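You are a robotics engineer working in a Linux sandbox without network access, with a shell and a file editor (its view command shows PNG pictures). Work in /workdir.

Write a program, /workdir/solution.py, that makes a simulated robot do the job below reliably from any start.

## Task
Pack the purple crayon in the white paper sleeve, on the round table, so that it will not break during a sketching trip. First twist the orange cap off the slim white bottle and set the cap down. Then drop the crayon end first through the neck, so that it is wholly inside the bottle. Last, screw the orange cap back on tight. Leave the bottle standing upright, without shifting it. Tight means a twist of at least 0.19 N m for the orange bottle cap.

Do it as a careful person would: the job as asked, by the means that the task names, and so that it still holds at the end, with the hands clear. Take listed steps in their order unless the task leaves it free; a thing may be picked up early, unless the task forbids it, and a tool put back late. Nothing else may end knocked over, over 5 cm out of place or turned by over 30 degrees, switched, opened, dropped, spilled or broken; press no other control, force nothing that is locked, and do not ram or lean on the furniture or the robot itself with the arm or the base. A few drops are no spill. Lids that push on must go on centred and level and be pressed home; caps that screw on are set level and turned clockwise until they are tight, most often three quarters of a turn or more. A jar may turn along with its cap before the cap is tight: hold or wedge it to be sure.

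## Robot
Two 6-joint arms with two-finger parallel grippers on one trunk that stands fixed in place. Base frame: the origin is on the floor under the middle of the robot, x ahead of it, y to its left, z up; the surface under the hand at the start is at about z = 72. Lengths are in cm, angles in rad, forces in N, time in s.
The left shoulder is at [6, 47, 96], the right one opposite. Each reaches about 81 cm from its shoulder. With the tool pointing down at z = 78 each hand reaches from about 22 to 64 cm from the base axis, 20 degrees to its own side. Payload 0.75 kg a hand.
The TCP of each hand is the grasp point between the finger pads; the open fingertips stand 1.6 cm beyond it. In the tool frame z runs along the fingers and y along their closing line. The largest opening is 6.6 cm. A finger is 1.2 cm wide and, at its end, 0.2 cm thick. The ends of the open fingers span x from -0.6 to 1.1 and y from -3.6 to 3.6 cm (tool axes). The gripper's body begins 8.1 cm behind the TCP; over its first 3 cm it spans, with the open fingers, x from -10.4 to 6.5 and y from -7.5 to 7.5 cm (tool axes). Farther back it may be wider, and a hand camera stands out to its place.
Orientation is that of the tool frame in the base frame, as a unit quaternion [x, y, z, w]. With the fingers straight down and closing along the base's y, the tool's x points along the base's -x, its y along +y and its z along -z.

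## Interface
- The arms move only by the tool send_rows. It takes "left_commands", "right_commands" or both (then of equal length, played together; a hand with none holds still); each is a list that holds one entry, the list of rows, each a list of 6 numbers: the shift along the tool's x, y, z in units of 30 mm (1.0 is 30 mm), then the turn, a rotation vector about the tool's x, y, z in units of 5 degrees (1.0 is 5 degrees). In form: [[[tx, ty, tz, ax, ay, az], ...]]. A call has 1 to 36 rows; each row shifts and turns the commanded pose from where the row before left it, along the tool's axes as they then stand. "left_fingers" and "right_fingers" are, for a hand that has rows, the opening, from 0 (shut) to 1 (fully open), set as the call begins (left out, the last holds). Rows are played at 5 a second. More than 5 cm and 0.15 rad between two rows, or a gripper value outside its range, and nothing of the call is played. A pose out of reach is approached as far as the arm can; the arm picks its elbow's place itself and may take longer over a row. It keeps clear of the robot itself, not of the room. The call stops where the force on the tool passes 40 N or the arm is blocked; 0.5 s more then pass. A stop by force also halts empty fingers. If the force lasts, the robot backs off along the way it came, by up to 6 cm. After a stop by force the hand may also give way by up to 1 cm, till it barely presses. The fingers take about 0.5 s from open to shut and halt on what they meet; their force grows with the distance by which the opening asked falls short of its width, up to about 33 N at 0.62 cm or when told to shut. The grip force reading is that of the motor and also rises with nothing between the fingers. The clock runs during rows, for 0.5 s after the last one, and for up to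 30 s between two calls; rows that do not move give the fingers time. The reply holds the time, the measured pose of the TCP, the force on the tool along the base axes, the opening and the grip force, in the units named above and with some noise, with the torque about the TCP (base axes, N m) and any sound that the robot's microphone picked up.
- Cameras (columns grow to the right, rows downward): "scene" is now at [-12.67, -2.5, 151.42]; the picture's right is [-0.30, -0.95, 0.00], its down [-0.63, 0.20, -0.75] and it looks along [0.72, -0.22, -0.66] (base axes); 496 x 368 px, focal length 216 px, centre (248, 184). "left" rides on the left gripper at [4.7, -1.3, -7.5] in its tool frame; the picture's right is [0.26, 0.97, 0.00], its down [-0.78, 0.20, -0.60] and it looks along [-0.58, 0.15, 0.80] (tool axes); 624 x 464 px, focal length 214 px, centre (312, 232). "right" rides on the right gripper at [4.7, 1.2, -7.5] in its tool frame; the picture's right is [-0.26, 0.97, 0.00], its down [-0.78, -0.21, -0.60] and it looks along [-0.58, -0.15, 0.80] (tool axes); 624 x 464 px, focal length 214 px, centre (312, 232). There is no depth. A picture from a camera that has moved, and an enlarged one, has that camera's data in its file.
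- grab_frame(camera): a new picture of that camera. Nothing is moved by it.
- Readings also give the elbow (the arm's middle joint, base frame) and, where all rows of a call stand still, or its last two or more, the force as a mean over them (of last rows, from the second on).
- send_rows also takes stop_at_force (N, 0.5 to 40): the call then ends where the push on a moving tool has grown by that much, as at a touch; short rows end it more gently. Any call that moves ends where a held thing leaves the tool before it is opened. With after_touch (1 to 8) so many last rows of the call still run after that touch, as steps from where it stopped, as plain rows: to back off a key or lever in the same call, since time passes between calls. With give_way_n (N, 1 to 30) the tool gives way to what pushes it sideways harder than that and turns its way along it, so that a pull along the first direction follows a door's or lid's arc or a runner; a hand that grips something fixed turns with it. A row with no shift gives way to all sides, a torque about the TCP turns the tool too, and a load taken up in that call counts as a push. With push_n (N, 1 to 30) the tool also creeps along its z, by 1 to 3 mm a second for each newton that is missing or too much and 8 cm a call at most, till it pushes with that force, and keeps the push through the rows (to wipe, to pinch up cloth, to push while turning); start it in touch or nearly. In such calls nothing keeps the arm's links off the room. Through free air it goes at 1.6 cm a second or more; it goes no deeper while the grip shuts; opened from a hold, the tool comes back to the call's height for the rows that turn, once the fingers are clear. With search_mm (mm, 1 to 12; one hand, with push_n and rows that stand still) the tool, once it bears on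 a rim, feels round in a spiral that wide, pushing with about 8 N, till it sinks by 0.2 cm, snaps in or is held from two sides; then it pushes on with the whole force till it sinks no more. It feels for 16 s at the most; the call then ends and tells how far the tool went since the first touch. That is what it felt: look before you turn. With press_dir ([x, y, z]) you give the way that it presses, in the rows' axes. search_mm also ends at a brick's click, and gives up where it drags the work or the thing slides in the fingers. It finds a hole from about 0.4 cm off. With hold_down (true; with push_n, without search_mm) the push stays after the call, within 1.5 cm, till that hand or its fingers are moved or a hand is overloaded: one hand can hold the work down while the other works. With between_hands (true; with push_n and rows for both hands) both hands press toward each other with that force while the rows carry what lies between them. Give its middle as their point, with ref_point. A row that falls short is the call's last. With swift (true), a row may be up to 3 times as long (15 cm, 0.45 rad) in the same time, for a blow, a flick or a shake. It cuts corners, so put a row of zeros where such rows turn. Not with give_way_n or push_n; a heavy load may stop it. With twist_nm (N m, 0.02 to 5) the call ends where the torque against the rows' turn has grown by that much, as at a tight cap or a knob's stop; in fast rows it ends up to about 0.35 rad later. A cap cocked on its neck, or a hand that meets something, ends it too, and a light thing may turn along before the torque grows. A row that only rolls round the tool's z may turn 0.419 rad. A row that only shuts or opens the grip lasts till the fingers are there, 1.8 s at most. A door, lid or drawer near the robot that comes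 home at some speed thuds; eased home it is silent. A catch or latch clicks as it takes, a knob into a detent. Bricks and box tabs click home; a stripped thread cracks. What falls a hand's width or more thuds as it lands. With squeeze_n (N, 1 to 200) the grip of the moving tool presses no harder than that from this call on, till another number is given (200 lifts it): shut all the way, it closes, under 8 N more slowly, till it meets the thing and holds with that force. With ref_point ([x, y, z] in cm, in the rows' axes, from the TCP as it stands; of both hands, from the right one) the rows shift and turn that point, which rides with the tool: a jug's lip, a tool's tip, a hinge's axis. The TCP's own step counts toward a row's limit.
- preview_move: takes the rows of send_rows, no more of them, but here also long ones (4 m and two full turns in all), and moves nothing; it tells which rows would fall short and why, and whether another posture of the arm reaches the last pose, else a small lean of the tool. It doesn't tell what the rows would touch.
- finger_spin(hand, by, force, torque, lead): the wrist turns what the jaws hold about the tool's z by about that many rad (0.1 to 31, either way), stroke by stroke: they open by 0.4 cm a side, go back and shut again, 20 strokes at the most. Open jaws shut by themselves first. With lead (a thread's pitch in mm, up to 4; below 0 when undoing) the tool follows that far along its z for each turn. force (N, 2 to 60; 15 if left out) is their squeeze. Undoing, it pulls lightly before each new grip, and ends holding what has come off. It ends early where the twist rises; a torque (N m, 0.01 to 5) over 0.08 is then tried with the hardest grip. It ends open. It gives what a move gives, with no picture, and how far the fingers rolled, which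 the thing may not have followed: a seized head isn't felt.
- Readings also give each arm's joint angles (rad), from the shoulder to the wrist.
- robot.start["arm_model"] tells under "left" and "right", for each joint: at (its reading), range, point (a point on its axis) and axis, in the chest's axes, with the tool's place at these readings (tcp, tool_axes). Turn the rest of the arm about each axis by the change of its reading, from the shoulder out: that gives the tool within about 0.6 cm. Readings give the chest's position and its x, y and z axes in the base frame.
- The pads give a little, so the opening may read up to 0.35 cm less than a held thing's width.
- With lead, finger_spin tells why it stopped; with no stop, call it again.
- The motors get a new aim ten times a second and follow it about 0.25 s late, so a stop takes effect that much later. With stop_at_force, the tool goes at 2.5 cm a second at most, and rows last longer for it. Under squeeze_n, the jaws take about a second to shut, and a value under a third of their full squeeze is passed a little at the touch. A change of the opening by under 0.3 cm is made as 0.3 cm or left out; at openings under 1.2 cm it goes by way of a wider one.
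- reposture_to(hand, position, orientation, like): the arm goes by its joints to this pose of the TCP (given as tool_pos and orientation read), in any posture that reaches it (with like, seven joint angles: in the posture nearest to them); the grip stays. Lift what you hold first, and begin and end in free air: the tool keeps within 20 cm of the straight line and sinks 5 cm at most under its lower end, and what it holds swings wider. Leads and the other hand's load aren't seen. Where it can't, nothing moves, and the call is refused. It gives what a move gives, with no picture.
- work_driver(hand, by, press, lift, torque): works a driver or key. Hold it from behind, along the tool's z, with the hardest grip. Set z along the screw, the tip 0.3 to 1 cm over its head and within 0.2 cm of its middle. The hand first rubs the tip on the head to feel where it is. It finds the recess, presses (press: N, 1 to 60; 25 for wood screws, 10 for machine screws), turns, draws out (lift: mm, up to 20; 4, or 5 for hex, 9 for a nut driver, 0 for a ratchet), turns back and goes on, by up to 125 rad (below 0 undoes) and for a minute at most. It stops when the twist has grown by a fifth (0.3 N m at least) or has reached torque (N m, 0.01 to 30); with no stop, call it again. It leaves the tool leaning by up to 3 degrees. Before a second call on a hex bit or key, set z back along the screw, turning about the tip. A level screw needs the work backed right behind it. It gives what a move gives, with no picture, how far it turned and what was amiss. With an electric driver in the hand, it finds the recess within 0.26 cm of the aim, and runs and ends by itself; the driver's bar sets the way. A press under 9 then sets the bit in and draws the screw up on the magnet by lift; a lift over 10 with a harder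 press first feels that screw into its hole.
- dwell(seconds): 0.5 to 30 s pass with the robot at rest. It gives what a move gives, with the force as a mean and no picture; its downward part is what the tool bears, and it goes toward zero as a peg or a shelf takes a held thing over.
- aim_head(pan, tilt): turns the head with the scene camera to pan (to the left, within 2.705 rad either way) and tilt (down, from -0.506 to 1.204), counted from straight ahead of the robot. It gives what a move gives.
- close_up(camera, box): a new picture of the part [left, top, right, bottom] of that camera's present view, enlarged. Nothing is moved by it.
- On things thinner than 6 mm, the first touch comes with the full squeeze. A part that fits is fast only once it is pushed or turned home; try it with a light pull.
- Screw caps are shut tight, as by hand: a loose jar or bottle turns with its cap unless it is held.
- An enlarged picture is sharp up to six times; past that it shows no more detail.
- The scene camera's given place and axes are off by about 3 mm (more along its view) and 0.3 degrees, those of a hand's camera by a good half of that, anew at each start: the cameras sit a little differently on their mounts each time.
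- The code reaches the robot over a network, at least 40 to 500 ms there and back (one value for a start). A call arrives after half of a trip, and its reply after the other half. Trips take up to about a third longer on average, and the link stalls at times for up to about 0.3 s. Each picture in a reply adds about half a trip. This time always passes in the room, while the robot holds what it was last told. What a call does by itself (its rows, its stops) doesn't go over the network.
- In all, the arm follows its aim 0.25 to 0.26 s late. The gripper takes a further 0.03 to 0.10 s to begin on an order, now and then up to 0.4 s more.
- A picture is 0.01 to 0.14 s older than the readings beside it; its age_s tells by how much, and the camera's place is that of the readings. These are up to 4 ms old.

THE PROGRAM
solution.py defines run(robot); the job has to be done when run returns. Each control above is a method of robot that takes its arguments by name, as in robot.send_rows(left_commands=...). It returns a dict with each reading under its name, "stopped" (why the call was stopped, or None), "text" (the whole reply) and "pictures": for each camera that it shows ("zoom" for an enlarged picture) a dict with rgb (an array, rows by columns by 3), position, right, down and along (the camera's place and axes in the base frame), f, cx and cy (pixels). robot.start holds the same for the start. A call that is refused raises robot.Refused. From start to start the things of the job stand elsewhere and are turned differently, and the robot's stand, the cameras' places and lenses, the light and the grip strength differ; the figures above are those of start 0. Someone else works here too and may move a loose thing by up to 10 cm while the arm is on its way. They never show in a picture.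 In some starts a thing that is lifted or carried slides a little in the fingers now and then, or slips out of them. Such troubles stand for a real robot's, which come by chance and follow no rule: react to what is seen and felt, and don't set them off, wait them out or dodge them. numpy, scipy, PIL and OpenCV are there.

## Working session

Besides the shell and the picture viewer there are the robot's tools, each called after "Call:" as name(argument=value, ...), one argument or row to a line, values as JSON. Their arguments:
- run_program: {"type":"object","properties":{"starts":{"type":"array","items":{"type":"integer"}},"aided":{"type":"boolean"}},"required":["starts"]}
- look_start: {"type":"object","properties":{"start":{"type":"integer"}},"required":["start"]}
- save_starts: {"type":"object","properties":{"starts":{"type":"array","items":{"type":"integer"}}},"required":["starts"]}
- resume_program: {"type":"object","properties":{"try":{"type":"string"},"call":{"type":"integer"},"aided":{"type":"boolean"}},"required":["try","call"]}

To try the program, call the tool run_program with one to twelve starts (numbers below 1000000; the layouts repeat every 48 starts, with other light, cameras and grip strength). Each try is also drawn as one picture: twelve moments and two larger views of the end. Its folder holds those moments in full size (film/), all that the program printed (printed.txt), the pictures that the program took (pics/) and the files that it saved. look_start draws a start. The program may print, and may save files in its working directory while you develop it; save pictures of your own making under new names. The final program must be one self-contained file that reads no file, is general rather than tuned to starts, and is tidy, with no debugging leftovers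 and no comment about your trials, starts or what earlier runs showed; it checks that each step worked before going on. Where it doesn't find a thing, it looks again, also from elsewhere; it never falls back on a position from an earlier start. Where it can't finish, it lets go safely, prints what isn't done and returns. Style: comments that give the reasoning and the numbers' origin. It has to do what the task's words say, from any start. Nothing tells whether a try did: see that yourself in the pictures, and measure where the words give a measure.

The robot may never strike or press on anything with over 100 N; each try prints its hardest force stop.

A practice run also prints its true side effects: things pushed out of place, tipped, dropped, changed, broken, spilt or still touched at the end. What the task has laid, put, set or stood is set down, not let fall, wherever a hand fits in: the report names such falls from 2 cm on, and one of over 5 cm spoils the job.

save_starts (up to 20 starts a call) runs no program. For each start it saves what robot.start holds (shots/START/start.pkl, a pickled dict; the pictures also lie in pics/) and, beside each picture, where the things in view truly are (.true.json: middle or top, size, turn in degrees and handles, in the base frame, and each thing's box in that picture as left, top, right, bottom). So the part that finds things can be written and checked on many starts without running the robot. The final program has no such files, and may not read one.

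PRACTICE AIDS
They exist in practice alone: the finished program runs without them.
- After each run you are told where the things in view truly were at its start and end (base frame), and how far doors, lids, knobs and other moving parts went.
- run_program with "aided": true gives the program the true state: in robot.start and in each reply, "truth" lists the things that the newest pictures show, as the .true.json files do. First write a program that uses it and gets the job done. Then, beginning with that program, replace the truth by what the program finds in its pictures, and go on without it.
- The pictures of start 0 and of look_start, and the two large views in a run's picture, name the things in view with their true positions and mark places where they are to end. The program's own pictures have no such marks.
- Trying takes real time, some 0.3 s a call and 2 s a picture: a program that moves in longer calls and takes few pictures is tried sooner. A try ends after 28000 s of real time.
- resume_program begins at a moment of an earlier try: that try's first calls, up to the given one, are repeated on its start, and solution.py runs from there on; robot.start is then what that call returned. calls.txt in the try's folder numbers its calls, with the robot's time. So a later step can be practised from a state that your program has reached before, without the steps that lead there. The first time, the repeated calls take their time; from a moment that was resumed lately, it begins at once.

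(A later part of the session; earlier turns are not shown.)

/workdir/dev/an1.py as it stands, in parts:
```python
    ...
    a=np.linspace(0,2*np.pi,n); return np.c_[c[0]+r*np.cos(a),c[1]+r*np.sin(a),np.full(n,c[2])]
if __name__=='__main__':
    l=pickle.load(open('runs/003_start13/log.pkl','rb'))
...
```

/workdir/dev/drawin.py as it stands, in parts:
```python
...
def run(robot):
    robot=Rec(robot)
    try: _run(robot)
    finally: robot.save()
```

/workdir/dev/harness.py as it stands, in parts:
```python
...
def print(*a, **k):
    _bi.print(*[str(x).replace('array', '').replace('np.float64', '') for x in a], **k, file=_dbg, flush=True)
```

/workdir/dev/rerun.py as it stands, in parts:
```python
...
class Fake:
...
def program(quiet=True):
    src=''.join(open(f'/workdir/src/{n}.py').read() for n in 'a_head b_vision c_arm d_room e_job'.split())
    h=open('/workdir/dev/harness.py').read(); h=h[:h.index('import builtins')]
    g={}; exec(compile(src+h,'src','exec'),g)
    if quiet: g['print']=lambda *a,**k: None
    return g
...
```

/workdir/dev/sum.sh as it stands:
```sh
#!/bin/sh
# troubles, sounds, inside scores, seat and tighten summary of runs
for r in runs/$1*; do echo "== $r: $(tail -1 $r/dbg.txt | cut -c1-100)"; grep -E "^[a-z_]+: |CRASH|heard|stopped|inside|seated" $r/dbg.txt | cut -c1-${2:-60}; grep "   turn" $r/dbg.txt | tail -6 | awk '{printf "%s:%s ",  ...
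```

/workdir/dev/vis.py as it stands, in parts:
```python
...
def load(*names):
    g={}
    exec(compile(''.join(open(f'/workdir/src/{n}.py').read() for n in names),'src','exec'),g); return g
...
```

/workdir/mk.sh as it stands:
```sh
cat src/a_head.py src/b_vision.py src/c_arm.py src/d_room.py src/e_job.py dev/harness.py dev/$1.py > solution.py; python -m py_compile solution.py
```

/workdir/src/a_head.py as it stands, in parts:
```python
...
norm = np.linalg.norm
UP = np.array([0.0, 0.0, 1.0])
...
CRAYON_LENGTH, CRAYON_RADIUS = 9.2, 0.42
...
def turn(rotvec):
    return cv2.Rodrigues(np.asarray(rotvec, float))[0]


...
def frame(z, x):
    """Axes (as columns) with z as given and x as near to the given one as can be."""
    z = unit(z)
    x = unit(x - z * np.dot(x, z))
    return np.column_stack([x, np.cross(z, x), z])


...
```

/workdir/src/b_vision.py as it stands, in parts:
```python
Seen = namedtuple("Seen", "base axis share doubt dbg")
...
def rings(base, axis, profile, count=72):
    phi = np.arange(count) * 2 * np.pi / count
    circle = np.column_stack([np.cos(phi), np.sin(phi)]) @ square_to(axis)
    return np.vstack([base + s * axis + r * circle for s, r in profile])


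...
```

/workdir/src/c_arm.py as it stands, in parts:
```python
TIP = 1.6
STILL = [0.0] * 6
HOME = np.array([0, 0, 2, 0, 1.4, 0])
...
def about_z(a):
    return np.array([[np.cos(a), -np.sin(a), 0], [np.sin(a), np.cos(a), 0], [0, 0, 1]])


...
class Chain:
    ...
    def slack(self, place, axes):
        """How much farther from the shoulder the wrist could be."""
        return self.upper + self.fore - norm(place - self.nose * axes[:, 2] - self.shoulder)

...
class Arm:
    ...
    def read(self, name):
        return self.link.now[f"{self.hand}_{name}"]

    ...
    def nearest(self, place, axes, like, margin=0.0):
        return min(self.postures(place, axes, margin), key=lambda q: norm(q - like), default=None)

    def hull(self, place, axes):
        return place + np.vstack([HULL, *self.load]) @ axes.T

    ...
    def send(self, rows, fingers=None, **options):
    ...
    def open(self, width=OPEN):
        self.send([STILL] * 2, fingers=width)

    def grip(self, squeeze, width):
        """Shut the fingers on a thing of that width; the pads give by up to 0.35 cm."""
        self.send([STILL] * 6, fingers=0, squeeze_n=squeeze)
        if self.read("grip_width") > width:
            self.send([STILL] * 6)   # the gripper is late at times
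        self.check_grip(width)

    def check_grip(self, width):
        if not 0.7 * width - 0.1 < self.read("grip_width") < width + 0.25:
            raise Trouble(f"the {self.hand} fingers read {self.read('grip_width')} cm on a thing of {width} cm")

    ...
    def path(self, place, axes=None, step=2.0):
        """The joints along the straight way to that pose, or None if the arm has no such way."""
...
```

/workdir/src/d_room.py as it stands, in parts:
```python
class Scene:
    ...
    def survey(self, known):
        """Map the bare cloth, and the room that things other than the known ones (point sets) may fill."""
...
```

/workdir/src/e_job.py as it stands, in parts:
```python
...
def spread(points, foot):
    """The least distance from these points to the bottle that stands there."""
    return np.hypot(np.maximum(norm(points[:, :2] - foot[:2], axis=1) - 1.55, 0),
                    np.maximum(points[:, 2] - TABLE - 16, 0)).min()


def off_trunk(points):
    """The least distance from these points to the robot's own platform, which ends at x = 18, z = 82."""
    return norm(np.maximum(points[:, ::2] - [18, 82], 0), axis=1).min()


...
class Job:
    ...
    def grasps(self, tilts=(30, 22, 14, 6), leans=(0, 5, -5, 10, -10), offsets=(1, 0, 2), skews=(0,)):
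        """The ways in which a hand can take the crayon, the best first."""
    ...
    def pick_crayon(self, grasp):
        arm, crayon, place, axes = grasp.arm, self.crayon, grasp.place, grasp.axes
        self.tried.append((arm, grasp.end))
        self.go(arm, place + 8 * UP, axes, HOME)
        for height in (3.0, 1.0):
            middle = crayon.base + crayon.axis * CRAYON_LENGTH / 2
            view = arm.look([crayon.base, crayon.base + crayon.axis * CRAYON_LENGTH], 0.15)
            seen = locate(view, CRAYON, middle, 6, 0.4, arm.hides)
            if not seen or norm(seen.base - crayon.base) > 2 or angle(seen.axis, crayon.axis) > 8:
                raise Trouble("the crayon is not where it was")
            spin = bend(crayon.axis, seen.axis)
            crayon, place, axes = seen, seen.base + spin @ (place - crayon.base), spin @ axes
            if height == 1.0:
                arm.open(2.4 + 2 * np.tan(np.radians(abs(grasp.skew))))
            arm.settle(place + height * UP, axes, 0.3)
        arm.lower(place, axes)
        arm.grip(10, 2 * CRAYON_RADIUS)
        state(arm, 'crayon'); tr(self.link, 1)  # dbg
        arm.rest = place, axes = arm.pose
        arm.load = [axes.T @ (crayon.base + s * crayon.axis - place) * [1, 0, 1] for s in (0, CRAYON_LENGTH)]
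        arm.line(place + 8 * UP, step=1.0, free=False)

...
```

```bash
cd /workdir && python - <<'EOF'
import re
p='src/c_arm.py'; s=open(p).read()
s=s.replace('''    def grip(self, squeeze, width):''','''    def grip(self, squeeze, width, spare=0.25):''')
s=s.replace('''            self.send([STILL] * 6)   # the gripper is late at times
        self.check_grip(width)''','''            self.send([STILL] * 6)   # the gripper is late at times
        self.check_grip(width, spare)''')
s=s.replace('''    def check_grip(self, width):
        if not 0.7 * width - 0.1 < self.read("grip_width") < width + 0.25:''','''    def check_grip(self, width, spare=0.25):
        if not 0.7 * width - 0.1 < self.read("grip_width") < width + spare:''')
open(p,'w').write(s)
p='src/e_job.py'; s=open(p).read()
s=s.replace('''        self.tried.append((arm, grasp.end))
''','''        self.tried.append((arm, grasp.end))
        askew = np.tan(np.radians(abs(grasp.skew)))
''')
s=s.replace("arm.open(2.4 + 2 * np.tan(np.radians(abs(grasp.skew))))","arm.open(2.4 + 2 * askew)")
s=s.replace("arm.grip(10, 2 * CRAYON_RADIUS)","arm.grip(10, 2 * CRAYON_RADIUS, 0.25 + askew)")
open(p,'w').write(s)
EOF
sh mk.sh full
grep -hE "^[a-z_]+: " runs/02[4-9]*/dbg.txt runs/03*/dbg.txt | sed 's/[0-9.]\+/N/g' | sort | uniq -c | sort -rn | head -30; ls runs | wc -l; grep -l "left the tool\|leaves\|slid" runs/*/dbg.txt runs/*/printed.txt 2>/dev/null | head
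```

```text
     51 pack: the bottle is not where it was
     18 pack: the crayon is not where it was
     10 recap: the camera does not show cap and bottle
      8 pack: the crayon is not to be seen over the bottle
      5 put_back: the right arm has no straight way to [ N -N   N]
      5 pack: the left fingers read N cm on a thing of N cm
      5 clear: the right arm has no straight way to [ N -N  N]
      5 clear: the right arm has no straight way to [ N -N   N]
      4 put_back: the right arm has no straight way to [ N -N  N]
      3 pack: the right arm has no straight way to [ N -N   N]
      2 pack: the crayon does not go into the neck
      2 pack: the bottle is not where both hands reach it
      1 uncap: the right fingers read N cm on a thing of N cm
      1 uncap: the crayon is not where it was
      1 recap: the cap has not run down its thread
      1 put_back: the right arm has no free way
      1 pack: the right fingers read N cm on a thing of N cm
      1 pack: index N is out of bounds for axis N with size N
106
```

Call:
run_program(
  starts=[28,31,0,50,53,55,57,59],
  aided=true,
)

```text
start 28: the program ran to its end; ended at 245 s after 192 calls; force stops 0; side effects: none; picture: runs/037_start28/film.png
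truly, at the start (base frame, cm): empty varnish bottle middle [34.9, -19.3, 79.5], turned -38.0 degrees; crayon middle [31.7, -5.0, 72.4], turned 64.0 degrees; orange bottle cap middle [34.9, -19.3, 86.6], turned -38.0 degrees; white bottle cap middle [30.0, -40.0, 73.1], turned -135.0 degrees; water tub middle [39.7, -59.0, 78.2], turned -153.0 degrees; narrow white paintbrush middle [62.2, 11.1, 79.2], turned -157.0 degrees; black round paintbrush middle [67.0, 8.5, 84.4], turned -153.0 degrees; capped round paintbrush middle [68.4, 10.0, 85.7], turned -147.0 degrees
truly, at the end (base frame, cm): empty varnish bottle middle [35.1, -19.6, 79.5], turned -38.0 degrees; crayon middle [35.3, -19.5, 77.0], turned 8.0 degrees; orange bottle cap middle [35.1, -19.6, 86.6], turned 177.0 degrees; white bottle cap middle [30.0, -40.0, 73.1], turned -135.0 degrees; water tub middle [39.7, -59.0, 78.2], turned -153.0 degrees
truly, parts that move: charcoal box tray slides from 0 (shut) to 82 (open) mm: 0 at the start, 0 to 0 on the way, 0 at the end

start 31: the program ran to its end; ended at 308 s after 231 calls; force stops 0; side effects: none; picture: runs/037_start31/film.png
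truly, at the start (base frame, cm): empty varnish bottle middle [52.4, -3.6, 79.5], turned -50.0 degrees; crayon middle [30.6, 8.4, 72.4], turned 43.0 degrees; orange bottle cap middle [52.4, -3.6, 86.6], turned -50.0 degrees; white bottle cap middle [30.0, -40.0, 73.1], turned -135.0 degrees
truly, at the end (base frame, cm): empty varnish bottle middle [52.6, -3.5, 79.5], turned -46.0 degrees; crayon middle [52.5, -3.5, 77.0], turned -82.0 degrees; white bottle cap middle [30.0, -40.0, 73.1], turned -135.0 degrees; water tub middle [39.7, -59.0, 78.2], turned -153.0 degrees; paint tube middle [54.6, -48.5, 72.7], turned 130.0 degrees

start 0: the program ran to its end; ended at 326 s after 238 calls; force stops 0; side effects: none; picture: runs/037_start0/film.png
truly, at the start (base frame, cm): empty varnish bottle middle [54.2, -12.2, 79.5], turned -52.0 degrees; crayon middle [39.4, 1.5, 72.4], turned 23.0 degrees; orange bottle cap middle [54.2, -12.2, 86.6], turned -52.0 degrees; white bottle cap middle [30.0, -40.0, 73.1], turned -135.0 degrees
truly, at the end (base frame, cm): empty varnish bottle middle [54.3, -12.1, 79.5], turned -63.0 degrees; crayon middle [54.3, -12.2, 77.0], turned 19.0 degrees; white bottle cap middle [30.0, -40.0, 73.1], turned -135.0 degrees; water tub middle [39.7, -59.0, 78.2], turned -153.0 degrees; orange bottle cap middle [54.3, -12.1, 86.6], turned 160.0 degrees; paint tube middle [54.6, -48.5, 72.7], turned 130.0 degrees
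truly, parts that move: charcoal box tray slides from 0 (shut) to 82 (open) mm: 0 at the start, 0 to 0 on the way, 0 at the end

start 50: the program ran to its end; ended at 330 s after 238 calls; force stops 0; side effects: none; picture: runs/037_start50/film.png
truly, at the start (base frame, cm): empty varnish bottle middle [41.4, -22.6, 79.5], turned 176.0 degrees; crayon middle [36.6, 10.5, 72.4], turned 81.0 degrees; orange bottle cap middle [41.4, -22.6, 86.6], turned 176.0 degrees; white bottle cap middle [30.0, -40.0, 73.1], turned -135.0 degrees
truly, at the end (base frame, cm): empty varnish bottle middle [41.6, -22.5, 79.5], turned -179.0 degrees; crayon middle [41.5, -22.6, 76.9], turned 168.0 degrees; orange bottle cap middle [41.6, -22.5, 86.6], turned 26.0 degrees; white bottle cap middle [30.0, -40.0, 73.1], turned -135.0 degrees; water tub middle [39.8, -59.0, 78.2], turned -153.0 degrees; paint tube middle [54.6, -48.5, 72.7], turned 130.0 degrees
truly, parts that move: charcoal box tray slides from 0 (shut) to 82 (open) mm: 0 at the start, 0 to 0 on the way, 0 at the end

start 53: the program ran to its end; ended at 224 s after 157 calls; force stops 4, the hardest at 40 N; side effects: brush pot was pushed out of place; round brush black was pushed out of place; round brush fine was pushed out of place; round brush orange was pushed out of place; round brush guarded was pushed out of place; picture: runs/037_start53/film.png
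truly, at the start (base frame, cm): empty varnish bottle middle [36.3, -7.4, 79.5], turned 33.0 degrees; crayon middle [49.4, 8.6, 72.4], turned -103.0 degrees; orange bottle cap middle [36.3, -7.4, 86.6], turned 33.0 degrees; narrow white paintbrush middle [62.2, 11.1, 79.2], turned -157.0 degrees; white bottle cap middle [30.0, -40.0, 73.1], turned -135.0 degrees; wide orange flat paintbrush middle [65.4, 18.1, 83.9], turned -107.0 degrees
truly, at the end (base frame, cm): empty varnish bottle middle [36.3, -7.5, 79.5], turned 32.0 degrees; crayon middle [52.6, 8.0, 72.4], turned -97.0 degrees; white bottle cap middle [30.0, -40.0, 73.1], turned -135.0 degrees; water tub middle [39.7, -59.0, 78.2], turned -153.0 degrees; orange bottle cap middle [46.9, -19.3, 73.2], turned 135.0 degrees

start 55: the program ran to its end; ended at 345 s after 248 calls; force stops 0; side effects: none; picture: runs/037_start55/film.png
truly, at the start (base frame, cm): empty varnish bottle middle [53.1, -13.8, 79.5], turned -75.0 degrees; crayon middle [42.0, -12.4, 72.4], turned -130.0 degrees; orange bottle cap middle [53.1, -13.8, 86.6], turned -75.0 degrees; narrow white paintbrush middle [58.6, 7.6, 79.2], turned -157.0 degrees; black round paintbrush middle [63.5, 4.9, 84.4], turned -153.0 degrees; capped round paintbrush middle [64.9, 6.4, 85.7], turned -147.0 degrees; wide orange flat paintbrush middle [61.9, 14.6, 83.9], turned -107.0 degrees; wide white paintbrush middle [61.6, 7.6, 79.3], turned -138.0 degrees; fine round paintbrush middle [63.8, 6.0, 83.2], turned -130.0 degrees; brown round paintbrush middle [64.2, 6.4, 82.8], turned -130.0 degrees; dark flat paintbrush middle [63.4, 13.2, 83.5], turned -115.0 degrees; small dark flat paintbrush middle [62.9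, 12.4, 81.7], turned -114.0 degrees; orange round paintbrush middle [65.0, 8.5, 84.0], turned -142.0 degrees; medium flat paintbrush middle [63.7, 11.4, 82.1], turned -99.0 degrees; red brush pot middle [59.7, 9.0, 77.0], turned -135.0 degrees
truly, at the end (base frame, cm): empty varnish bottle middle [53.4, -13.6, 79.5], turned -67.0 degrees; crayon middle [53.2, -13.6, 77.0], turned 130.0 degrees; white bottle cap middle [26.4, -43.6, 73.1], turned -135.0 degrees; water tub middle [36.2, -62.5, 78.2], turned -153.0 degrees; orange bottle cap middle [53.4, -13.6, 86.6], turned 137.0 degrees; paint tube middle [51.1, -52.1, 72.7], turned 130.0 degrees
truly, parts that move: charcoal box tray slides from 0 (shut) to 82 (open) mm: 0 at the start, 0 to 0 on the way, 0 at the end

start 57: the program ran to its end; ended at 240 s after 191 calls; force stops 0; side effects: none; picture: runs/037_start57/film.png
truly, at the start (base frame, cm): empty varnish bottle middle [39.0, -15.7, 79.5], turned 86.0 degrees; crayon middle [31.5, 7.2, 72.4], turned -150.0 degrees; orange bottle cap middle [39.0, -15.7, 86.6], turned 86.0 degrees; narrow white paintbrush middle [62.2, 11.1, 79.2], turned -157.0 degrees; black round paintbrush middle [67.0, 8.5, 84.4], turned -153.0 degrees; wide orange flat paintbrush middle [65.4, 18.1, 83.9], turned -107.0 degrees
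truly, at the end (base frame, cm): empty varnish bottle middle [39.1, -15.8, 79.5], turned 77.0 degrees; crayon middle [39.1, -15.6, 77.0], turned -78.0 degrees; white bottle cap middle [30.0, -40.0, 73.1], turned -135.0 degrees; orange bottle cap middle [39.1, -15.8, 86.6], turned -75.0 degrees; water tub middle [39.7, -59.0, 78.2], turned -153.0 degrees

start 59: the program ran to its end; ended at 324 s after 203 calls; force stops 0; side effects: none; picture: runs/037_start59/film.png
truly, at the start (base frame, cm): empty varnish bottle middle [42.6, -4.4, 79.5], turned -156.0 degrees; crayon middle [41.4, 9.0, 72.4], turned -36.0 degrees; orange bottle cap middle [42.6, -4.4, 86.6], turned -156.0 degrees; narrow white paintbrush middle [62.2, 11.1, 79.2], turned -157.0 degrees; wide orange flat paintbrush middle [65.4, 18.1, 83.9], turned -107.0 degrees; black round paintbrush middle [67.0, 8.5, 84.4], turned -153.0 degrees; capped round paintbrush middle [68.4, 10.0, 85.7], turned -147.0 degrees; dark flat paintbrush middle [66.9, 16.8, 83.5], turned -115.0 degrees; wide white paintbrush middle [65.2, 11.2, 79.3], turned -138.0 degrees; white bottle cap middle [30.0, -40.0, 73.1], turned -135.0 degrees; fine round paintbrush middle [67.3, 9.6, 83.2], turned -130.0 degrees; small dark flat paintbrush middle [66.5, 16.0, 81.7], turned -114.0 degrees; medium flat paintbrush middle [67.2, 14.9, 82.1], turned -99.0 degrees; brown round paintbrush middle [67.7, 9.9, 82.8], turned -130.0 degrees; orange round paintbrush middle [68.5, 12.0, 84.0], turned -142.0 degrees; red brush pot middle [63.2, 12.6, 77.0], turned -135.0 degrees
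truly, at the end (base frame, cm): empty varnish bottle middle [42.5, -4.5, 79.5], turned -156.0 degrees; crayon middle [42.3, -4.6, 77.0], turned 27.0 degrees; white bottle cap middle [30.0, -40.0, 73.1], turned -135.0 degrees; water tub middle [39.7, -59.0, 78.2], turned -153.0 degrees; orange bottle cap middle [42.5, -4.5, 86.6], turned 40.0 degrees; paint tube middle [54.6, -48.5, 72.7], turned 130.0 degrees
```

```bash
cd /workdir && sh dev/sum.sh 037 70 | grep -v "heard: thud"; sed -n '/== done take/,$p' runs/037_start53/dbg.txt | cut -c1-230 | head -90
```

```text
== runs/037_start0: The crayon is packed and the cap is tight.
    inside [0.9  0.94 0.92 0.85 0.85]
#179 seated 13.48 right t 239.5 pos [ 48.68 -12.    87.57] F [-13.7, -
4.20:0.09 4.50:0.23 4.58:0.33 4.66:0.35 4.74:0.36 4.82:0.42 
== runs/037_start28: The crayon is packed and the cap is tight.
    inside [0.79 0.85 0.85 0.73 0.73]
#157 seated 13.51 right t 195.8 pos [ 35.67 -19.64  87.79] F [6.1, 7.2
4.06:0.09 4.36:0.20 4.44:0.25 4.52:0.27 4.60:0.33 4.68:0.41 
== runs/037_start31: The crayon is packed and the cap is tight.
    inside [0.94 1.   1.   1.   0.81]
#176 seated 13.49 right t 227.7 pos [46.94 -8.38 87.59] F [12.6, 12.6,
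3.60:0.10 3.90:0.06 4.20:0.09 4.50:0.28 4.58:0.33 4.66:0.39 
== runs/037_start50: The crayon is packed and the cap is tight.
    inside [0.73 1.   0.96 0.92 0.92]
#178 seated 13.61 right t 239.2 pos [ 38.36 -18.76  87.74] F [-2.2, -1
3.90:0.06 4.20:0.11 4.50:0.25 4.58:0.33 4.66:0.34 4.74:0.41 
== runs/037_start53: Not done: drop the crayon in; screw the cap on tight
pack: the crayon is not where it was
  #111 send_rows stopped in row 6 (left hand): the force on the tool p
pack: the left arm was stopped: stopped in row 6 (left hand): the forc
  #122 send_rows stopped in row 5 (left hand): the force on the tool p
pack: the left arm was stopped: stopped in row 5 (left hand): the forc
  #142 send_rows stopped in row 8 (left hand): the force on the tool p
pack: the left arm was stopped: stopped in row 8 (left hand): the forc
  #154 send_rows stopped in row 6 (left hand): the force on the tool p
pack: the left arm was stopped: stopped in row 6 (left hand): the forc

== runs/037_start55: The crayon is packed and the cap is tight.
    inside [0.92 1.   1.   0.92 0.67]
#187 seated 13.46 right t 254.0 pos [42.71 -4.57 87.79] F [-11.0, -12.
3.60:0.06 3.90:0.07 4.20:0.09 4.50:0.29 4.58:0.35 4.66:0.40 
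== runs/037_start57: The crayon is packed and the cap is tight.
    inside [0.73 0.98 1.   0.94 0.92]
#156 seated 13.54 right t 191.1 pos [ 39.19 -15.37  87.9 ] F [1.7, 1.3
4.28:0.04 4.58:0.24 4.66:0.30 4.74:0.34 4.82:0.37 4.90:0.40 
== runs/037_start59: The crayon is packed and the cap is tight.
    inside [0.85 1.   0.96 0.9  0.92]
#167 seated 13.54 right t 266.0 pos [42.54 -4.91 87.47] F [3.9, 3.5, 3
3.60:0.06 3.90:0.10 4.20:0.10 4.50:0.09 4.80:0.36 4.88:0.41 
== done take the cap off
    locate 2 (([35.79, -7.57, 72.  ]), ([0.  , 0.98]))
    locate 2 (([35.78, -7.57, 72.  ]), ([0.96, 0.68]))
    locate 3 (([49.81, 13.04, 72.42]), ([0.8, 1. , 0.5]))
    locate 2 (([35.79, -7.57, 72.  ]), ([0.  , 0.98]))
    locate 2 (([35.78, -7.57, 72.  ]), ([0.98, 0.59]))
    locate 1 (([ 46.23, -19.36,  72.  ]), ([1.]))
    locate 3 (([49.77, 12.86, 72.42]), ([0.7 , 0.97, 0.67]))
grasp left 2.4583333333333335 6 -1 6.271643191106171
  travel left [-0.83  0.99  0.79  0.23  1.32  0.94] stops 3 1.4 [4. 4. 4. 4. 4.]
    locate 3 (([49.87, 12.96, 72.67]), ([0.86, 1.  , 1.  ]))
    settle left [-0.05  0.03  0.07] [-0.02  0.04  0.01]
    locate 3 (([55.37, 12.03, 72.46]), ([0.  , 0.99, 1.  ]))
pack: the crayon is not where it was
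  travel left [-0.49 -0.51  2.11  0.09  1.52 -0.03] stops 3 1.3 [4. 4. 4. 4. 4.]
    locate 2 (([35.79, -7.58, 72.  ]), ([0.  , 0.98]))
    locate 2 (([35.77, -7.58, 72.  ]), ([0.98, 0.62]))
    locate 3 (([55.12, 12.  , 72.42]), ([0.89, 1.  , 0.33]))
    locate 2 (([35.77, -7.57, 72.  ]), ([0.  , 0.98]))
    locate 2 (([35.78, -7.57, 72.  ]), ([0.98, 0.65]))
    locate 1 (([ 46.22, -19.34,  72.  ]), ([1.]))
    locate 3 (([55.09, 11.88, 72.42]), ([0.91, 1.  , 0.6 ]))
grasp left 12.524547311669616 22 1 18.454444583118285
  travel left [-0.6   0.91  1.   -0.27  0.94 -1.76] stops 2 1.2 [4.  4.  4.  4.  1.4]
    locate 3 (([55.26, 11.97, 72.46]), ([1., 1., 1.]))
    settle left [ 0.55 -2.23  4.63] [-3.16 -4.11 -1.95]
    settle left [ 0.42 -2.33  4.46] [-3.31 -4.37 -2.2 ]
    settle left [ 0.48 -1.92  4.52] [-2.94 -4.21 -2.24]
  #111 send_rows stopped in row 6 (left hand): the force on the tool passed its limit at 40 N (the readings are from after the stop); the commanded pose is now the measured one ['stopped in row 6 (left hand): the force on the tool
pack: the left arm was stopped: stopped in row 6 (left hand): the force on the tool passed its limit at 40 N (the readings are from after the stop); the commanded pose is now the measured one
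  travel left [-0.49 -0.51  2.11  0.09  1.52 -0.03] stops 2 1.2 [4.  4.  4.  4.  1.4]
    locate 2 (([35.79, -7.57, 72.  ]), ([0.  , 0.98]))
    locate 2 (([35.77, -7.57, 72.  ]), ([0.98, 0.67]))
    locate 3 (([55.1 , 11.92, 72.42]), ([0.82, 1.  , 0.67]))
    locate 2 (([35.79, -7.58, 72.  ]), ([0.  , 0.98]))
    locate 2 (([35.79, -7.57, 72.  ]), ([0.98, 0.4 ]))
    locate 1 (([ 46.22, -19.34,  72.  ]), ([1.]))
    locate 3 (([55.09, 11.88, 72.42]), ([0.7, 1. , 0.8]))
grasp left 13.108307980134189 22 1 18.4367770188851
  travel left [-0.6   0.91  1.   -0.27  0.94 -1.77] stops 2 1.2 [4.  4.  4.  4.  1.4]
    locate 3 (([55.28, 11.93, 72.53]), ([1.  , 0.98, 1.  ]))
  #122 send_rows stopped in row 5 (left hand): the force on the tool passed its limit at 40 N (the readings are from after the stop); the commanded pose is now the measured one ['stopped in row 5 (left hand): the force on the tool
pack: the left arm was stopped: stopped in row 5 (left hand): the force on the tool passed its limit at 40 N (the readings are from after the stop); the commanded pose is now the measured one
  travel left [-0.49 -0.51  2.11  0.09  1.52 -0.03] stops 2 1.2 [4.  4.  4.  4.  1.3]
    locate 2 (([35.79, -7.58, 72.  ]), ([0.  , 0.96]))
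    locate 2 (([35.77, -7.58, 72.  ]), ([0.98, 0.74]))
    locate 3 (([55.11, 11.87, 72.42]), ([0.64, 0.97, 0.6 ]))
    locate 2 (([35.79, -7.58, 72.  ]), ([0.  , 0.98]))
    locate 2 (([35.78, -7.58, 72.  ]), ([0.98, 0.61]))
    locate 1 (([ 46.22, -19.34,  72.  ]), ([1.]))
    locate 3 (([55.12, 12.01, 72.42]), ([0.78, 0.97, 0.2 ]))
grasp left 13.370876716701119 22 1 19.080644994792166
  travel left [-0.59  0.98  0.85 -0.28  1.09 -1.81] stops 2 1.2 [4.  4.  4.  4.  1.3]
    locate 3 (([55.29, 11.9 , 72.51]), ([0.96, 0.99, 1.  ]))
    settle left [0.1  0.35 0.02] [0.13 0.22 0.26]
    settle left [ 0.12  0.31 -0.  ] [0.23 0.23 0.37]
    settle left [0.16 0.18 0.01] [ 0.2  -0.05  0.27]
    locate 3 (([55.3 , 11.91, 72.51]), ([1.  , 0.99, 0.82]))
    settle left [ 0.51 -0.31  1.5 ] [-0.96 -1.21 -0.26]
    settle left [ 0.49 -0.38  1.31] [-0.87 -1.52 -0.38]
    settle left [ 0.47 -0.37  1.22] [-0.84 -1.6  -0.48]
    settle left [ 0.41 -0.35  1.23] [-0.68 -1.3  -0.31]
  #142 send_rows stopped in row 8 (left hand): the force on the tool passed its limit at 40 N (the readings are from after the stop); the commanded pose is now the measured one ['stopped in row 8 (left hand): the force on the tool
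pack: the left arm was stopped: stopped in row 8 (left hand): the force on the tool passed its limit at 40 N (the readings are from after the stop); the commanded pose is now the measured one
  travel left [-0.49 -0.51  2.11  0.09  1.52 -0.03] stops 2 1.2 [4.  4.  4.  4.  1.3]
    locate 2 (([35.79, -7.58, 72.  ]), ([0.  , 0.98]))
    locate 2 (([35.78, -7.57, 72.  ]), ([0.98, 0.56]))
    locate 3 (([52.49, 12.33, 72.42]), ([0.73, 1.  , 0.6 ]))
    locate 2 (([35.76, -7.57, 72.  ]), ([0.  , 0.96]))
    locate 2 (([35.79, -7.58, 72.  ]), ([0.96, 0.7 ]))
    locate 1 (([ 46.22, -19.34,  72.  ]), ([1.]))
    locate 3 (([52.49, 12.32, 72.42]), ([0.7 , 0.97, 0.6 ]))
grasp left 12.700683509216468 22 1 17.314392794202643
  travel left [-0.62  0.95  0.92 -0.29  1.1  -1.93] stops 2 1.2 [4.  4.  4.  4.  1.4]
    locate 3 (([52.63, 12.38, 72.48]), ([1. , 1. , 0.9]))
  #154 send_rows stopped in row 6 (left hand): the force on the tool passed its limit at 40 N (the readings are from after the stop); the commanded pose is now the measured one ['stopped in row 6 (left hand): the force on the tool
pack: the left arm was stopped: stopped in row 6 (left hand): the force on the tool passed its limit at 40 N (the readings are from after the stop); the commanded pose is now the measured one
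  travel left [-0.49 -0.51  2.11  0.09  1.52 -0.03] stops 2 1.2 [4.  4.  4.  4.  1.4]
    locate 2 (([35.79, -7.58, 72.  ]), ([0.  , 0.98]))
    locate 2 (([35.77, -7.57, 72.  ]), ([0.98, 0.72]))
   truth [('empty ', [36.3, -7.5, 79.5], 32.0, 0), ('orange', [46.9, -19.3, 73.2], 135.0, 0), ('crayon', [52.6, 8.0, 72.4], -97.0, 20)]
Not done: drop the crayon in; screw the cap on tight
```

View /workdir/runs/037_start53/film.png

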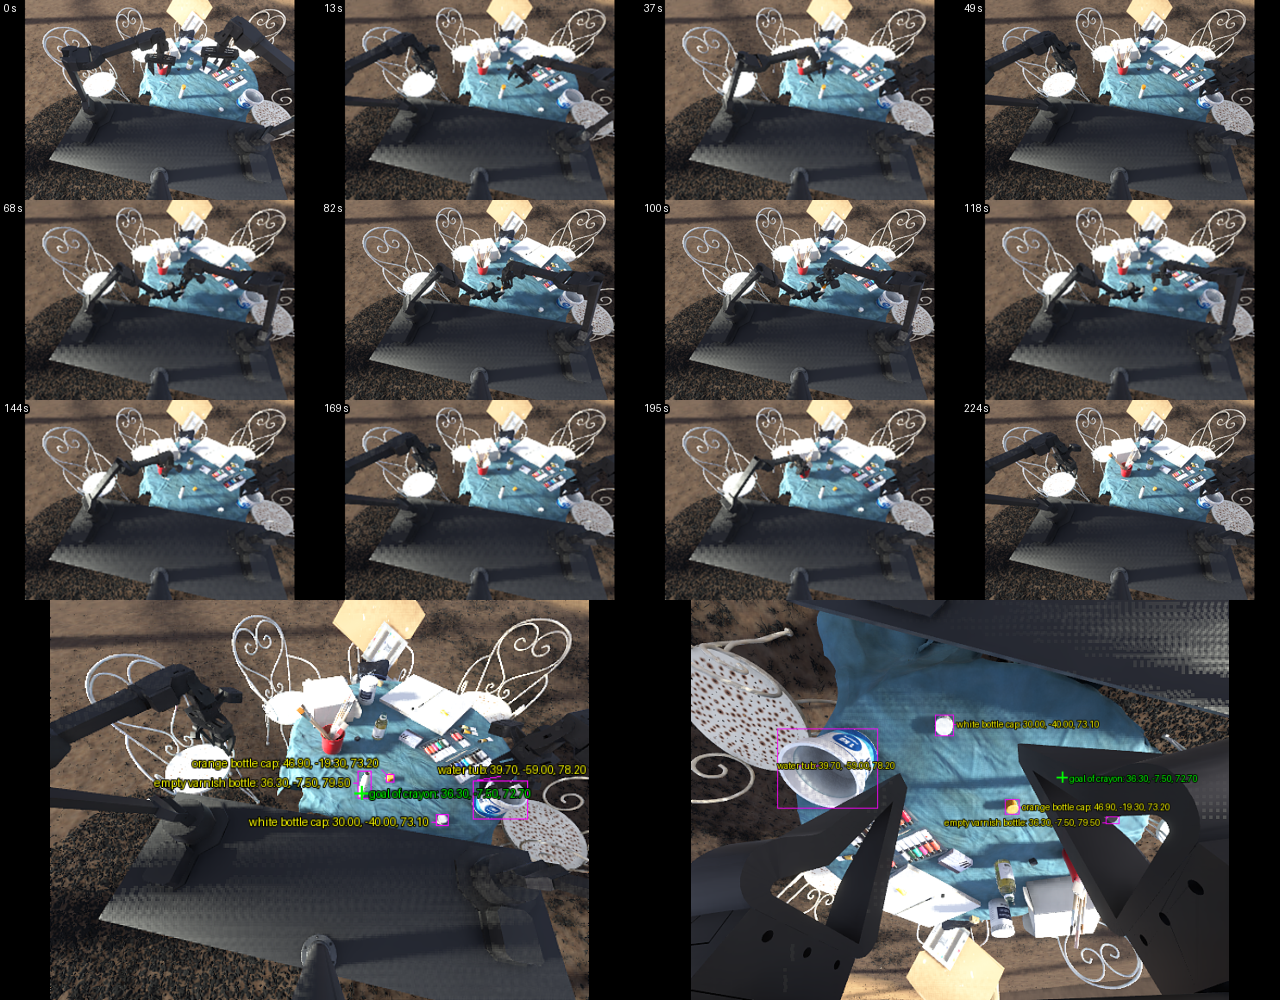

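```bash
cd /workdir && cat dev/an34.py; cat dev/rerun.py; cat dev/an33.py; ls shots | tr '\n' ' '
```

```text
import sys; sys.path.insert(0,'/workdir/dev')
from rerun import *
g=program(); globals().update({k:v for k,v in g.items() if not k.startswith('__') and k!='print'})
rng=np.random.default_rng(0)
def potgap(P,pot):
    r=norm(P[:,:2]-pot[:2],axis=1); z=P[:,2]-72
    return np.hypot(np.maximum(r-np.interp(z,[0,10],[4.3,5.55]),0),np.maximum(z-10,0)).min()
for run in sys.argv[1:]:
    rb=Fake(run); log=rb.all; job=Job(rb)
    e=next(e for e in log if e[0]=='grab_frame'); T={t['name']:t for t in log[0][3]['truth']}
    job.scene.link=lambda *a,**k: e[3]
    foot=np.array(T['empty varnish bottle']['centre'][:2]+[72.]); c=T['crayon']; ax=np.array([np.cos(np.radians(c['yaw'])),np.sin(np.radians(c['yaw'])),0])
    job.scene.survey([rings(foot,UP,[(0,1.5),(16,1.5)]),rings(np.array(c['centre'])-4.6*ax,ax,[(0,.45),(9.2,.45)])]); job.foot=foot
    w=next(t['centre'] for e2 in log for t in e2[3].get('truth',[]) if t['name']=='white bottle cap'); pot=np.array(w)+[33.2,52.6,0]
    def test(mid,yaw):
        ax=np.array([np.cos(yaw),np.sin(yaw),0]); job.crayon=Seen(mid-4.6*ax,ax,0,0,0)
        G=job.grasps(); D=job.grasps((36,),(0,9,-9,18,-18),(2,3),(0,20,-20,40,-40))
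        f=lambda G: 'none' if not G else '%s cost %.1f gap %.1f true %.1f tilt %d end %d skew %d maxgap %.1f'%(G[0].arm.hand[0],G[0].cost,G[0].gap,potgap(G[0].hull,pot),G[0].tilt,G[0].end,G[0].skew,max(x.gap for x in G))
        if not G or G[0].gap<3: print(mid[:2].round(1),round(np.degrees(yaw)),'dpot %.1f'%norm((mid-pot)[:2]),f(G),'||',f(D))
    print(run,'own'); test(np.array(c['centre']),np.radians(c['yaw'])); print('random')
    n=0
    while n<40:
        mid=np.array([rng.uniform(26,58),rng.uniform(-12,18),72.42])
        if norm((mid-pot)[:2])<10.5: continue
        n+=1; test(mid,rng.uniform(-np.pi,np.pi))
"""Run the present source against a logged try (replies come back in order)."""
import sys; sys.path.insert(0,'/workdir/dev')
from vis import *
class End(BaseException): pass
class Fake:
    class Refused(Exception): pass
    def __init__(s,run):
        s.all=pickle.load(open(f'/workdir/runs/{run}/log.pkl','rb')); s.start=s.all[0][3]; s.log=s.all[:1]; s.notes=[]
    def __getattr__(s,name):
        def g(**k):
            if len(s.log)>=len(s.all): raise End('log ends')
            e=s.all[len(s.log)]
            if e[0]!=name:
                if name=='reposture_to': raise s.Refused('x')
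                raise End(f'diverges at {len(s.log)}: {name} vs {e[0]}')
            if name=='reposture_to' and np.abs(np.subtract(k['like'],e[2]['like'])).max()>0.08: raise s.Refused('y')
            s.log.append(e); return e[3]
        return g
def program(quiet=True):
    src=''.join(open(f'/workdir/src/{n}.py').read() for n in 'a_head b_vision c_arm d_room e_job'.split())
    h=open('/workdir/dev/harness.py').read(); h=h[:h.index('import builtins')]
    g={}; exec(compile(src+h,'src','exec'),g)
    if quiet: g['print']=lambda *a,**k: None
    return g
def rerun(run,g):
    rb=Fake(run)
    try: g['run'](rb)
    except End as e: return str(e), rb
    return 'finished', rb
import sys; sys.path.insert(0,'/workdir/dev')
from rerun import *
g=load('a_head','b_vision','c_arm','d_room'); globals().update({k:v for k,v in g.items() if not k.startswith('__')})
ims=[]
for run in sys.argv[1:]:
    log=pickle.load(open(f'/workdir/runs/{run}/log.pkl','rb'))
    e=next(e for e in log if e[0]=='grab_frame' )
    T={t['name']:t for t in log[0][3]['truth']}
    class L:
        now=log[0][3]
        def __call__(s,*a,**k): return e[3]
    sc=Scene(L())
    foot=np.array(T['empty varnish bottle']['centre'][:2]+[72.]); c=T['crayon']; ax=np.array([np.cos(np.radians(c['yaw'])),np.sin(np.radians(c['yaw'])),0])
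    sc.survey([rings(foot,UP,[(0,1.5),(16,1.5)]),rings(np.array(c['centre'])-4.6*ax,ax,[(0,.45),(9.2,.45)])])
    P=sc.solid.data; H=np.zeros((91,91))
    for p in P: H[int(round(91-p[0])),int(round(45-p[1]))]=max(H[int(round(91-p[0])),int(round(45-p[1]))],p[2]-71)
    im=cv2.resize(cv2.applyColorMap(np.uint8(H*9),cv2.COLORMAP_JET),(348,348),interpolation=cv2.INTER_NEAREST)
    pt=lambda p:(int((45.5-p[1])*348/91),int((91.5-p[0])*348/91))
    cv2.circle(im,pt(foot),6,(255,255,255),1); cv2.line(im,pt(np.array(c['centre'])-4.6*ax),pt(np.array(c['centre'])+4.6*ax),(255,255,255),2)
    w=next(t['centre'] for e2 in log for t in e2[3].get('truth',[]) if t['name']=='white bottle cap'); pot=np.array(w)+[33.2,52.6,0]
    cv2.circle(im,pt(pot),int(5.55*348/91),(255,255,255),1)
    ims+= [np.ascontiguousarray(cv2.resize(e[3]['pictures']['scene']['rgb'][60:330,100:370,::-1],(348,348))),im]
mont(ims,4,w=348,h=348)
0 1 10 11 12 13 14 15 16 17 18 19 2 20 21 22 23 24 25 26 27 28 29 3 30 31 32 33 4 5 6 7 8 9 
```

```bash
cd /workdir && cat > dev/an40.py <<'EOF'
import sys,glob,pickle,os,numpy as np
seen={}
for d in sorted(glob.glob('runs/0[23]*')):
    if not os.path.exists(d+'/log.pkl'): continue
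    st=int(d.split('start')[1])
    log=pickle.load(open(d+'/log.pkl','rb'))
    if 'truth' not in log[0][3]: continue
    w=next((t['centre'] for e2 in log for t in e2[3].get('truth',[]) if t['name']=='white bottle cap'),None); pot=np.array(w)+[33.2,52.6,0]
    last=None; mv=None; gripped=False
    for i,e in enumerate(log):
        for h in ('left','right'):
            if e[3].get(h+'_grip_width',6) is not None and e[3].get(h+'_grip_width',6)<1.3: gripped=True
        if gripped: break
        for t in e[3].get('truth',[]):
            if t['name']=='crayon':
                c=np.array(t['centre'])
                if last is not None and np.linalg.norm(c-last[0])>2 and mv is None: mv=(i,last[0][:2],last[1],c[:2],t['yaw'],round(float(np.linalg.norm(c-last[0])),1),'dpot',round(float(np.linalg.norm((c-pot)[:2])),1))
                last=c,t['yaw']
    if gripped or mv: seen.setdefault(st,[]).append(mv)
for st in sorted(seen): print(st,seen[st])
EOF
python dev/an40.py | sed 's/array//g'
```

```text
0 [(114, ([39.4,  1.5]), 23.0, ([46.9, -6.8]), 21.0, 11.2, 'dpot', 25.3), None, (109, ([39.4,  1.5]), 23.0, ([33.2, -2.7]), 22.0, 7.5, 'dpot', 33.7), None]
1 [None, None]
2 [None, None]
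3 [None]
4 [None, (91, ([40.7,  4.8]), -97.0, ([48.1,  2.1]), -96.0, 7.9, 'dpot', 15.5)]
5 [None, None]
6 [None]
7 [None, None]
8 [None, None]
9 [(98, ([31.5,  7.2]), -150.0, ([34.8,  0. ]), -149.0, 7.9, 'dpot', 31.1), None, None]
10 [None, None]
11 [None, None]
12 [None]
13 [None, None, None]
14 [(116, ([42.9, -9.3]), -17.0, ([ 39.9, -13.9]), -18.0, 5.5, 'dpot', 35.3), None, None]
15 [None]
16 [None, (112, ([40.4,  5.2]), -135.0, ([33.9,  3.9]), -136.0, 6.6, 'dpot', 26.2), None, None, None]
17 [None, None]
18 [None]
19 [None, None]
20 [None, (112, ([36.1, -5.4]), -148.0, ([ 41.6, -11.3]), -147.0, 8.1, 'dpot', 32.3)]
21 [None]
22 [None]
23 [(111, ([38.1,  7.1]), -179.0, ([39.2,  1. ]), -178.0, 6.2, 'dpot', 26.7), None, None]
24 [None, (112, ([42.6, 10.4]), 154.0, ([46.1, 16.8]), 150.0, 7.3, 'dpot', 17.6), None]
25 [None, None]
26 [None, None]
27 [None, (26, ([52.5,  5.3]), -77.0, ([45.9,  2.9]), -68.0, 7.0, 'dpot', 19.8)]
28 [(99, ([31.7, -5. ]), 64.0, ([ 35.2, -10.1]), 60.0, 6.2, 'dpot', 36.0), None]
29 [(99, ([28.9, -3.2]), 75.0, ([33.5, -7.3]), 74.0, 6.2, 'dpot', 30.8), None]
30 [None]
31 [None, None]
32 [(112, ([37.6, -6.8]), -48.0, ([37.7,  2.3]), -46.0, 9.1, 'dpot', 27.5)]
33 [None]
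49 [None]
50 [None]
51 [(115, ([49.1,  6.8]), -151.0, ([41.9, 12.5]), -153.0, 9.2, 'dpot', 25.0)]
53 [(95, ([49.4,  8.6]), -103.0, ([54.8,  7.6]), -102.0, 5.5, 'dpot', 9.8)]
54 [None]
55 [None]
57 [None]
59 [None]
75 [None]
```

```bash
cd /workdir && nproc && cat > dev/an41.py <<'EOF'
import sys; sys.path.insert(0,'/workdir/dev')
from rerun import *
from multiprocessing import Pool
g=program(); globals().update({k:v for k,v in g.items() if not k.startswith('__') and k!='print'})
def potgap(P,pot):
    r=norm(P[:,:2]-pot[:2],axis=1); z=P[:,2]-72
    return np.hypot(np.maximum(r-np.interp(z,[0,10],[4.3,5.55]),0),np.maximum(z-10,0)).min()
def options(job,tilts,leans,offsets,skews):
    middle=job.crayon.base+job.crayon.axis*4.6; best=(-9,None)
    for arm,end,tilt,lean,offset,skew in product(job.arms,(1,-1),tilts,leans,offsets,skews):
        lead,a=about_z(np.radians(skew))@(end*job.crayon.axis),np.radians(tilt)
        axes=turn(lead*np.radians(lean))@frame(lead*np.sin(a)-UP*np.cos(a),lead)
        place=middle-offset*end*job.crayon.axis-(TIP+max(0.6*np.tan(a),-1.1*np.tan(a))-CRAYON_RADIUS/np.cos(a))*axes[:,2]
        if arm.chain.slack(place-UP,axes)<0.7: continue
        points=arm.hull(place,axes)
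        gap=min(job.scene.gap(points),off_trunk(points),spread(points,job.foot))
        if gap<=best[0] or points[:-24,2].min()<73.5: continue
        low=arm.nearest(place,axes,HOME,0.1); high=None if low is None else arm.nearest(place+8*UP,axes,low,0.07)
        if high is not None and min(abs(low[4]),abs(high[4]))>0.3 and np.abs(high-low).max()<0.9:
            best=(round(gap,1),(arm.hand[0],tilt,lean,offset,skew))
            if gap>=4: break
    return best
def one(run):
    rng=np.random.default_rng(abs(hash(run))%1000); out=[]
    rb=Fake(run); log=rb.all; job=Job(rb)
    e=next(e for e in log if e[0]=='grab_frame'); T={t['name']:t for t in log[0][3]['truth']}
    job.scene.link=lambda *a,**k: e[3]
    foot=np.array(T['empty varnish bottle']['centre'][:2]+[72.]); c=T['crayon']; yaw=np.radians(c['yaw']); ax=np.array([np.cos(yaw),np.sin(yaw),0])
    job.scene.survey([rings(foot,UP,[(0,1.5),(16,1.5)]),rings(np.array(c['centre'])-4.6*ax,ax,[(0,.45),(9.2,.45)])]); job.foot=np.array([38.,-25,72])
    w=next(t['centre'] for e2 in log for t in e2[3].get('truth',[]) if t['name']=='white bottle cap'); pot=np.array(w)+[33.2,52.6,0]
    n=0
    while n<16:
        d=rng.uniform(0,2*np.pi); mid=np.array(c['centre'])+rng.uniform(5,10)*np.array([np.cos(d),np.sin(d),0])
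        if norm((np.linspace(mid-4.6*ax,mid+4.6*ax,9)-pot)[:,:2],axis=1).min()<7 or mid[0]<26: continue
        n+=1; job.crayon=Seen(mid-4.6*ax,ax,0,0,0)
        if any(x.gap>2 for x in job.grasps()): out.append(None); continue
        out.append((run[4:],mid[:2].round(1).tolist(),c['yaw'],round(norm((mid-pot)[:2]),1),
          options(job,(36,),(0,9,-9,18,-18),(2,3),(0,20,-20,40,-40)),
          options(job,(36,22,8),(0,9,-9,18,-18),(-3,-1.5,0,1.5,3),(0,20,-20,40,-40,60,-60)),
          options(job,(-45,-30,-15),(0,9,-9,18,-18),(-3,-1.5,0,1.5,3),(0,20,-20,40,-40,60,-60))))
    return out
if __name__=='__main__':
    import glob; runs={}
    for d in sorted(glob.glob('runs/03*')): runs[int(d.split('start')[1])%48]=d[5:]
    with Pool(4) as p: R=sum(p.map(one,list(runs.values())),[])
    print(len(R),sum(r is not None for r in R))
    for r in R:
        if r: print(str(r).replace('np.float64','').replace("'",''))
EOF
time python dev/an41.py
```

```text
2
448 27
(start4, [36.3, 10.1], -97.0, (27.3), ((4.2), (l, 36, 0, 3, -40)), ((4.2), (l, 36, 0, 3, -40)), ((4.4), (l, -15, 0, -3, 60)))
(start10, [57.0, -1.5], -30.0, (9.3), ((4.3), (l, 36, -9, 3, 20)), ((4.3), (l, 36, -9, 3, 20)), ((4.6), (l, -45, 9, -3, 20)))
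(start10, [58.1, -0.8], -30.0, (8.1), ((3.2), (l, 36, -9, 3, 20)), (5.0, (r, 36, 9, 3, 60)), ((4.9), (r, -45, 9, -3, 60)))
(start13, [58.4, 0.7], -17.0, (11.8), (5.0, (l, 36, 0, 3, 0)), (5.0, (l, 36, 0, 3, 0)), (5.0, (l, -45, 0, -3, 0)))
(start75, [59.4, 0.9], -77.0, (12.3), ((0.3), (l, 36, 9, 3, 40)), ((0.3), (l, 36, -9, 3, 60)), (5.0, (r, -45, -9, -3, -60)))
(start75, [57.4, -2.0], -77.0, (15.7), (5.0, (r, 36, 0, 2, -40)), (5.0, (r, 36, 0, 3, -40)), ((4.5), (l, -45, 0, -3, 60)))
(start75, [54.3, 14.1], -77.0, (9.0), ((3.3), (l, 36, 0, 3, 20)), ((4.4), (l, 36, 9, 1.5, 60)), ((4.9), (l, -45, -9, -3, 60)))
(start75, [55.6, 0.0], -77.0, (14.7), (5.0, (r, 36, 0, 2, -40)), ((4.4), (l, 36, 0, 1.5, 60)), ((4.7), (l, -45, 0, -3, 60)))
(start1, [58.6, -10.2], -70.0, (20.8), (5.0, (r, 36, 0, 2, -40)), (5.0, (r, 36, 0, -3, 60)), (5.0, (r, -45, 0, -3, -40)))
(start1, [60.1, -5.9], -70.0, (16.3), (5.0, (r, 36, -9, 2, -40)), (5.0, (r, 36, 0, -1.5, -60)), (5.0, (r, -45, 0, -3, -40)))
(start1, [56.3, -7.6], -70.0, (19.6), (5.0, (r, 36, 0, 2, -40)), (5.0, (r, 36, 0, -3, 60)), (5.0, (r, -45, 0, -3, -40)))
(start1, [59.4, -5.5], -70.0, (16.2), (5.0, (r, 36, -9, 2, -40)), (5.0, (r, 22, 18, -3, 60)), (5.0, (r, -45, 0, -3, -40)))
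(start1, [56.3, -7.6], -70.0, (19.6), (5.0, (r, 36, 0, 2, -40)), (5.0, (r, 36, 0, -3, 60)), (5.0, (r, -45, 0, -3, -40)))
(start1, [59.1, -4.7], -70.0, (15.6), (5.0, (r, 36, -9, 2, -40)), (5.0, (r, 36, 0, -1.5, -60)), (5.0, (r, -45, 0, -3, -40)))
(start51, [55.9, 2.3], -151.0, (12.7), (5.0, (l, 36, 0, 2, -40)), ((4.5), (l, 22, 18, -3, 60)), (5.0, (l, -45, 0, -3, -40)))
(start54, [46.5, -5.2], 68.0, (24.4), ((3.8), (r, 36, 9, 3, 40)), ((3.8), (r, 36, 9, 3, 40)), ((4.1), (r, -45, -9, -3, 40)))
(start54, [53.8, 8.3], 68.0, (10.4), ((3.3), (l, 36, -9, 2, -40)), ((3.2), (l, 36, -9, 1.5, -40)), ((3.4), (l, -45, 18, -1.5, -40)))
(start54, [47.1, -6.0], 68.0, (24.6), ((4.4), (r, 36, 0, 3, 40)), ((4.4), (r, 36, 0, 3, 40)), ((4.7), (r, -45, -9, -3, 40)))
(start54, [51.8, 5.6], 68.0, (13.3), ((1.6), (r, 36, 0, 3, -40)), ((3.8), (l, 36, -9, 0, -60)), ((4.0), (l, -45, 9, 1.5, -40)))
(start54, [45.9, -5.9], 68.0, (25.3), ((3.5), (r, 36, 9, 3, 40)), ((3.8), (r, 8, 0, 3, 20)), ((4.0), (r, -45, -18, -3, 40)))
(start54, [59.1, -2.4], 68.0, (15.6), ((2.2), (r, 36, -9, 3, 0)), ((3.3), (r, 22, -18, 3, 20)), ((3.9), (r, -45, 18, -3, 20)))
(start54, [60.4, -2.7], 68.0, (15.5), ((2.5), (r, 36, -9, 3, 0)), ((2.5), (r, 36, -9, 3, 0)), ((4.1), (r, -45, 18, -3, 20)))
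(start53, [54.3, 5.2], -103.0, (11.6), (5.0, (r, 36, 0, 3, -20)), ((4.4), (l, 36, -9, 0, -60)), ((4.5), (l, -45, 9, 0, -60)))
(start53, [54.0, 16.0], -103.0, (9.8), ((3.4), (l, 36, -9, 3, 40)), ((4.6), (l, 36, -9, 3, 60)), ((4.2), (l, -45, 9, -3, 60)))
(start53, [51.9, 15.4], -103.0, (11.6), ((3.8), (l, 36, 0, 3, 40)), (5.0, (l, 36, -9, 3, 60)), ((4.1), (l, -45, 0, -3, -40)))
(start57, [29.4, 13.7], -150.0, (33.8), ((2.0), (l, 36, -9, 2, 40)), ((4.4), (l, 8, 18, 1.5, 40)), ((4.1), (l, -15, -18, -1.5, 40)))
(start57, [29.3, 12.6], -150.0, (33.9), ((2.2), (l, 36, 9, 2, 40)), ((4.1), (l, 36, 0, -1.5, 60)), ((4.5), (l, -45, 0, 1.5, 60)))
real	0m15.383s
user	0m29.147s
sys	0m0.742s
```

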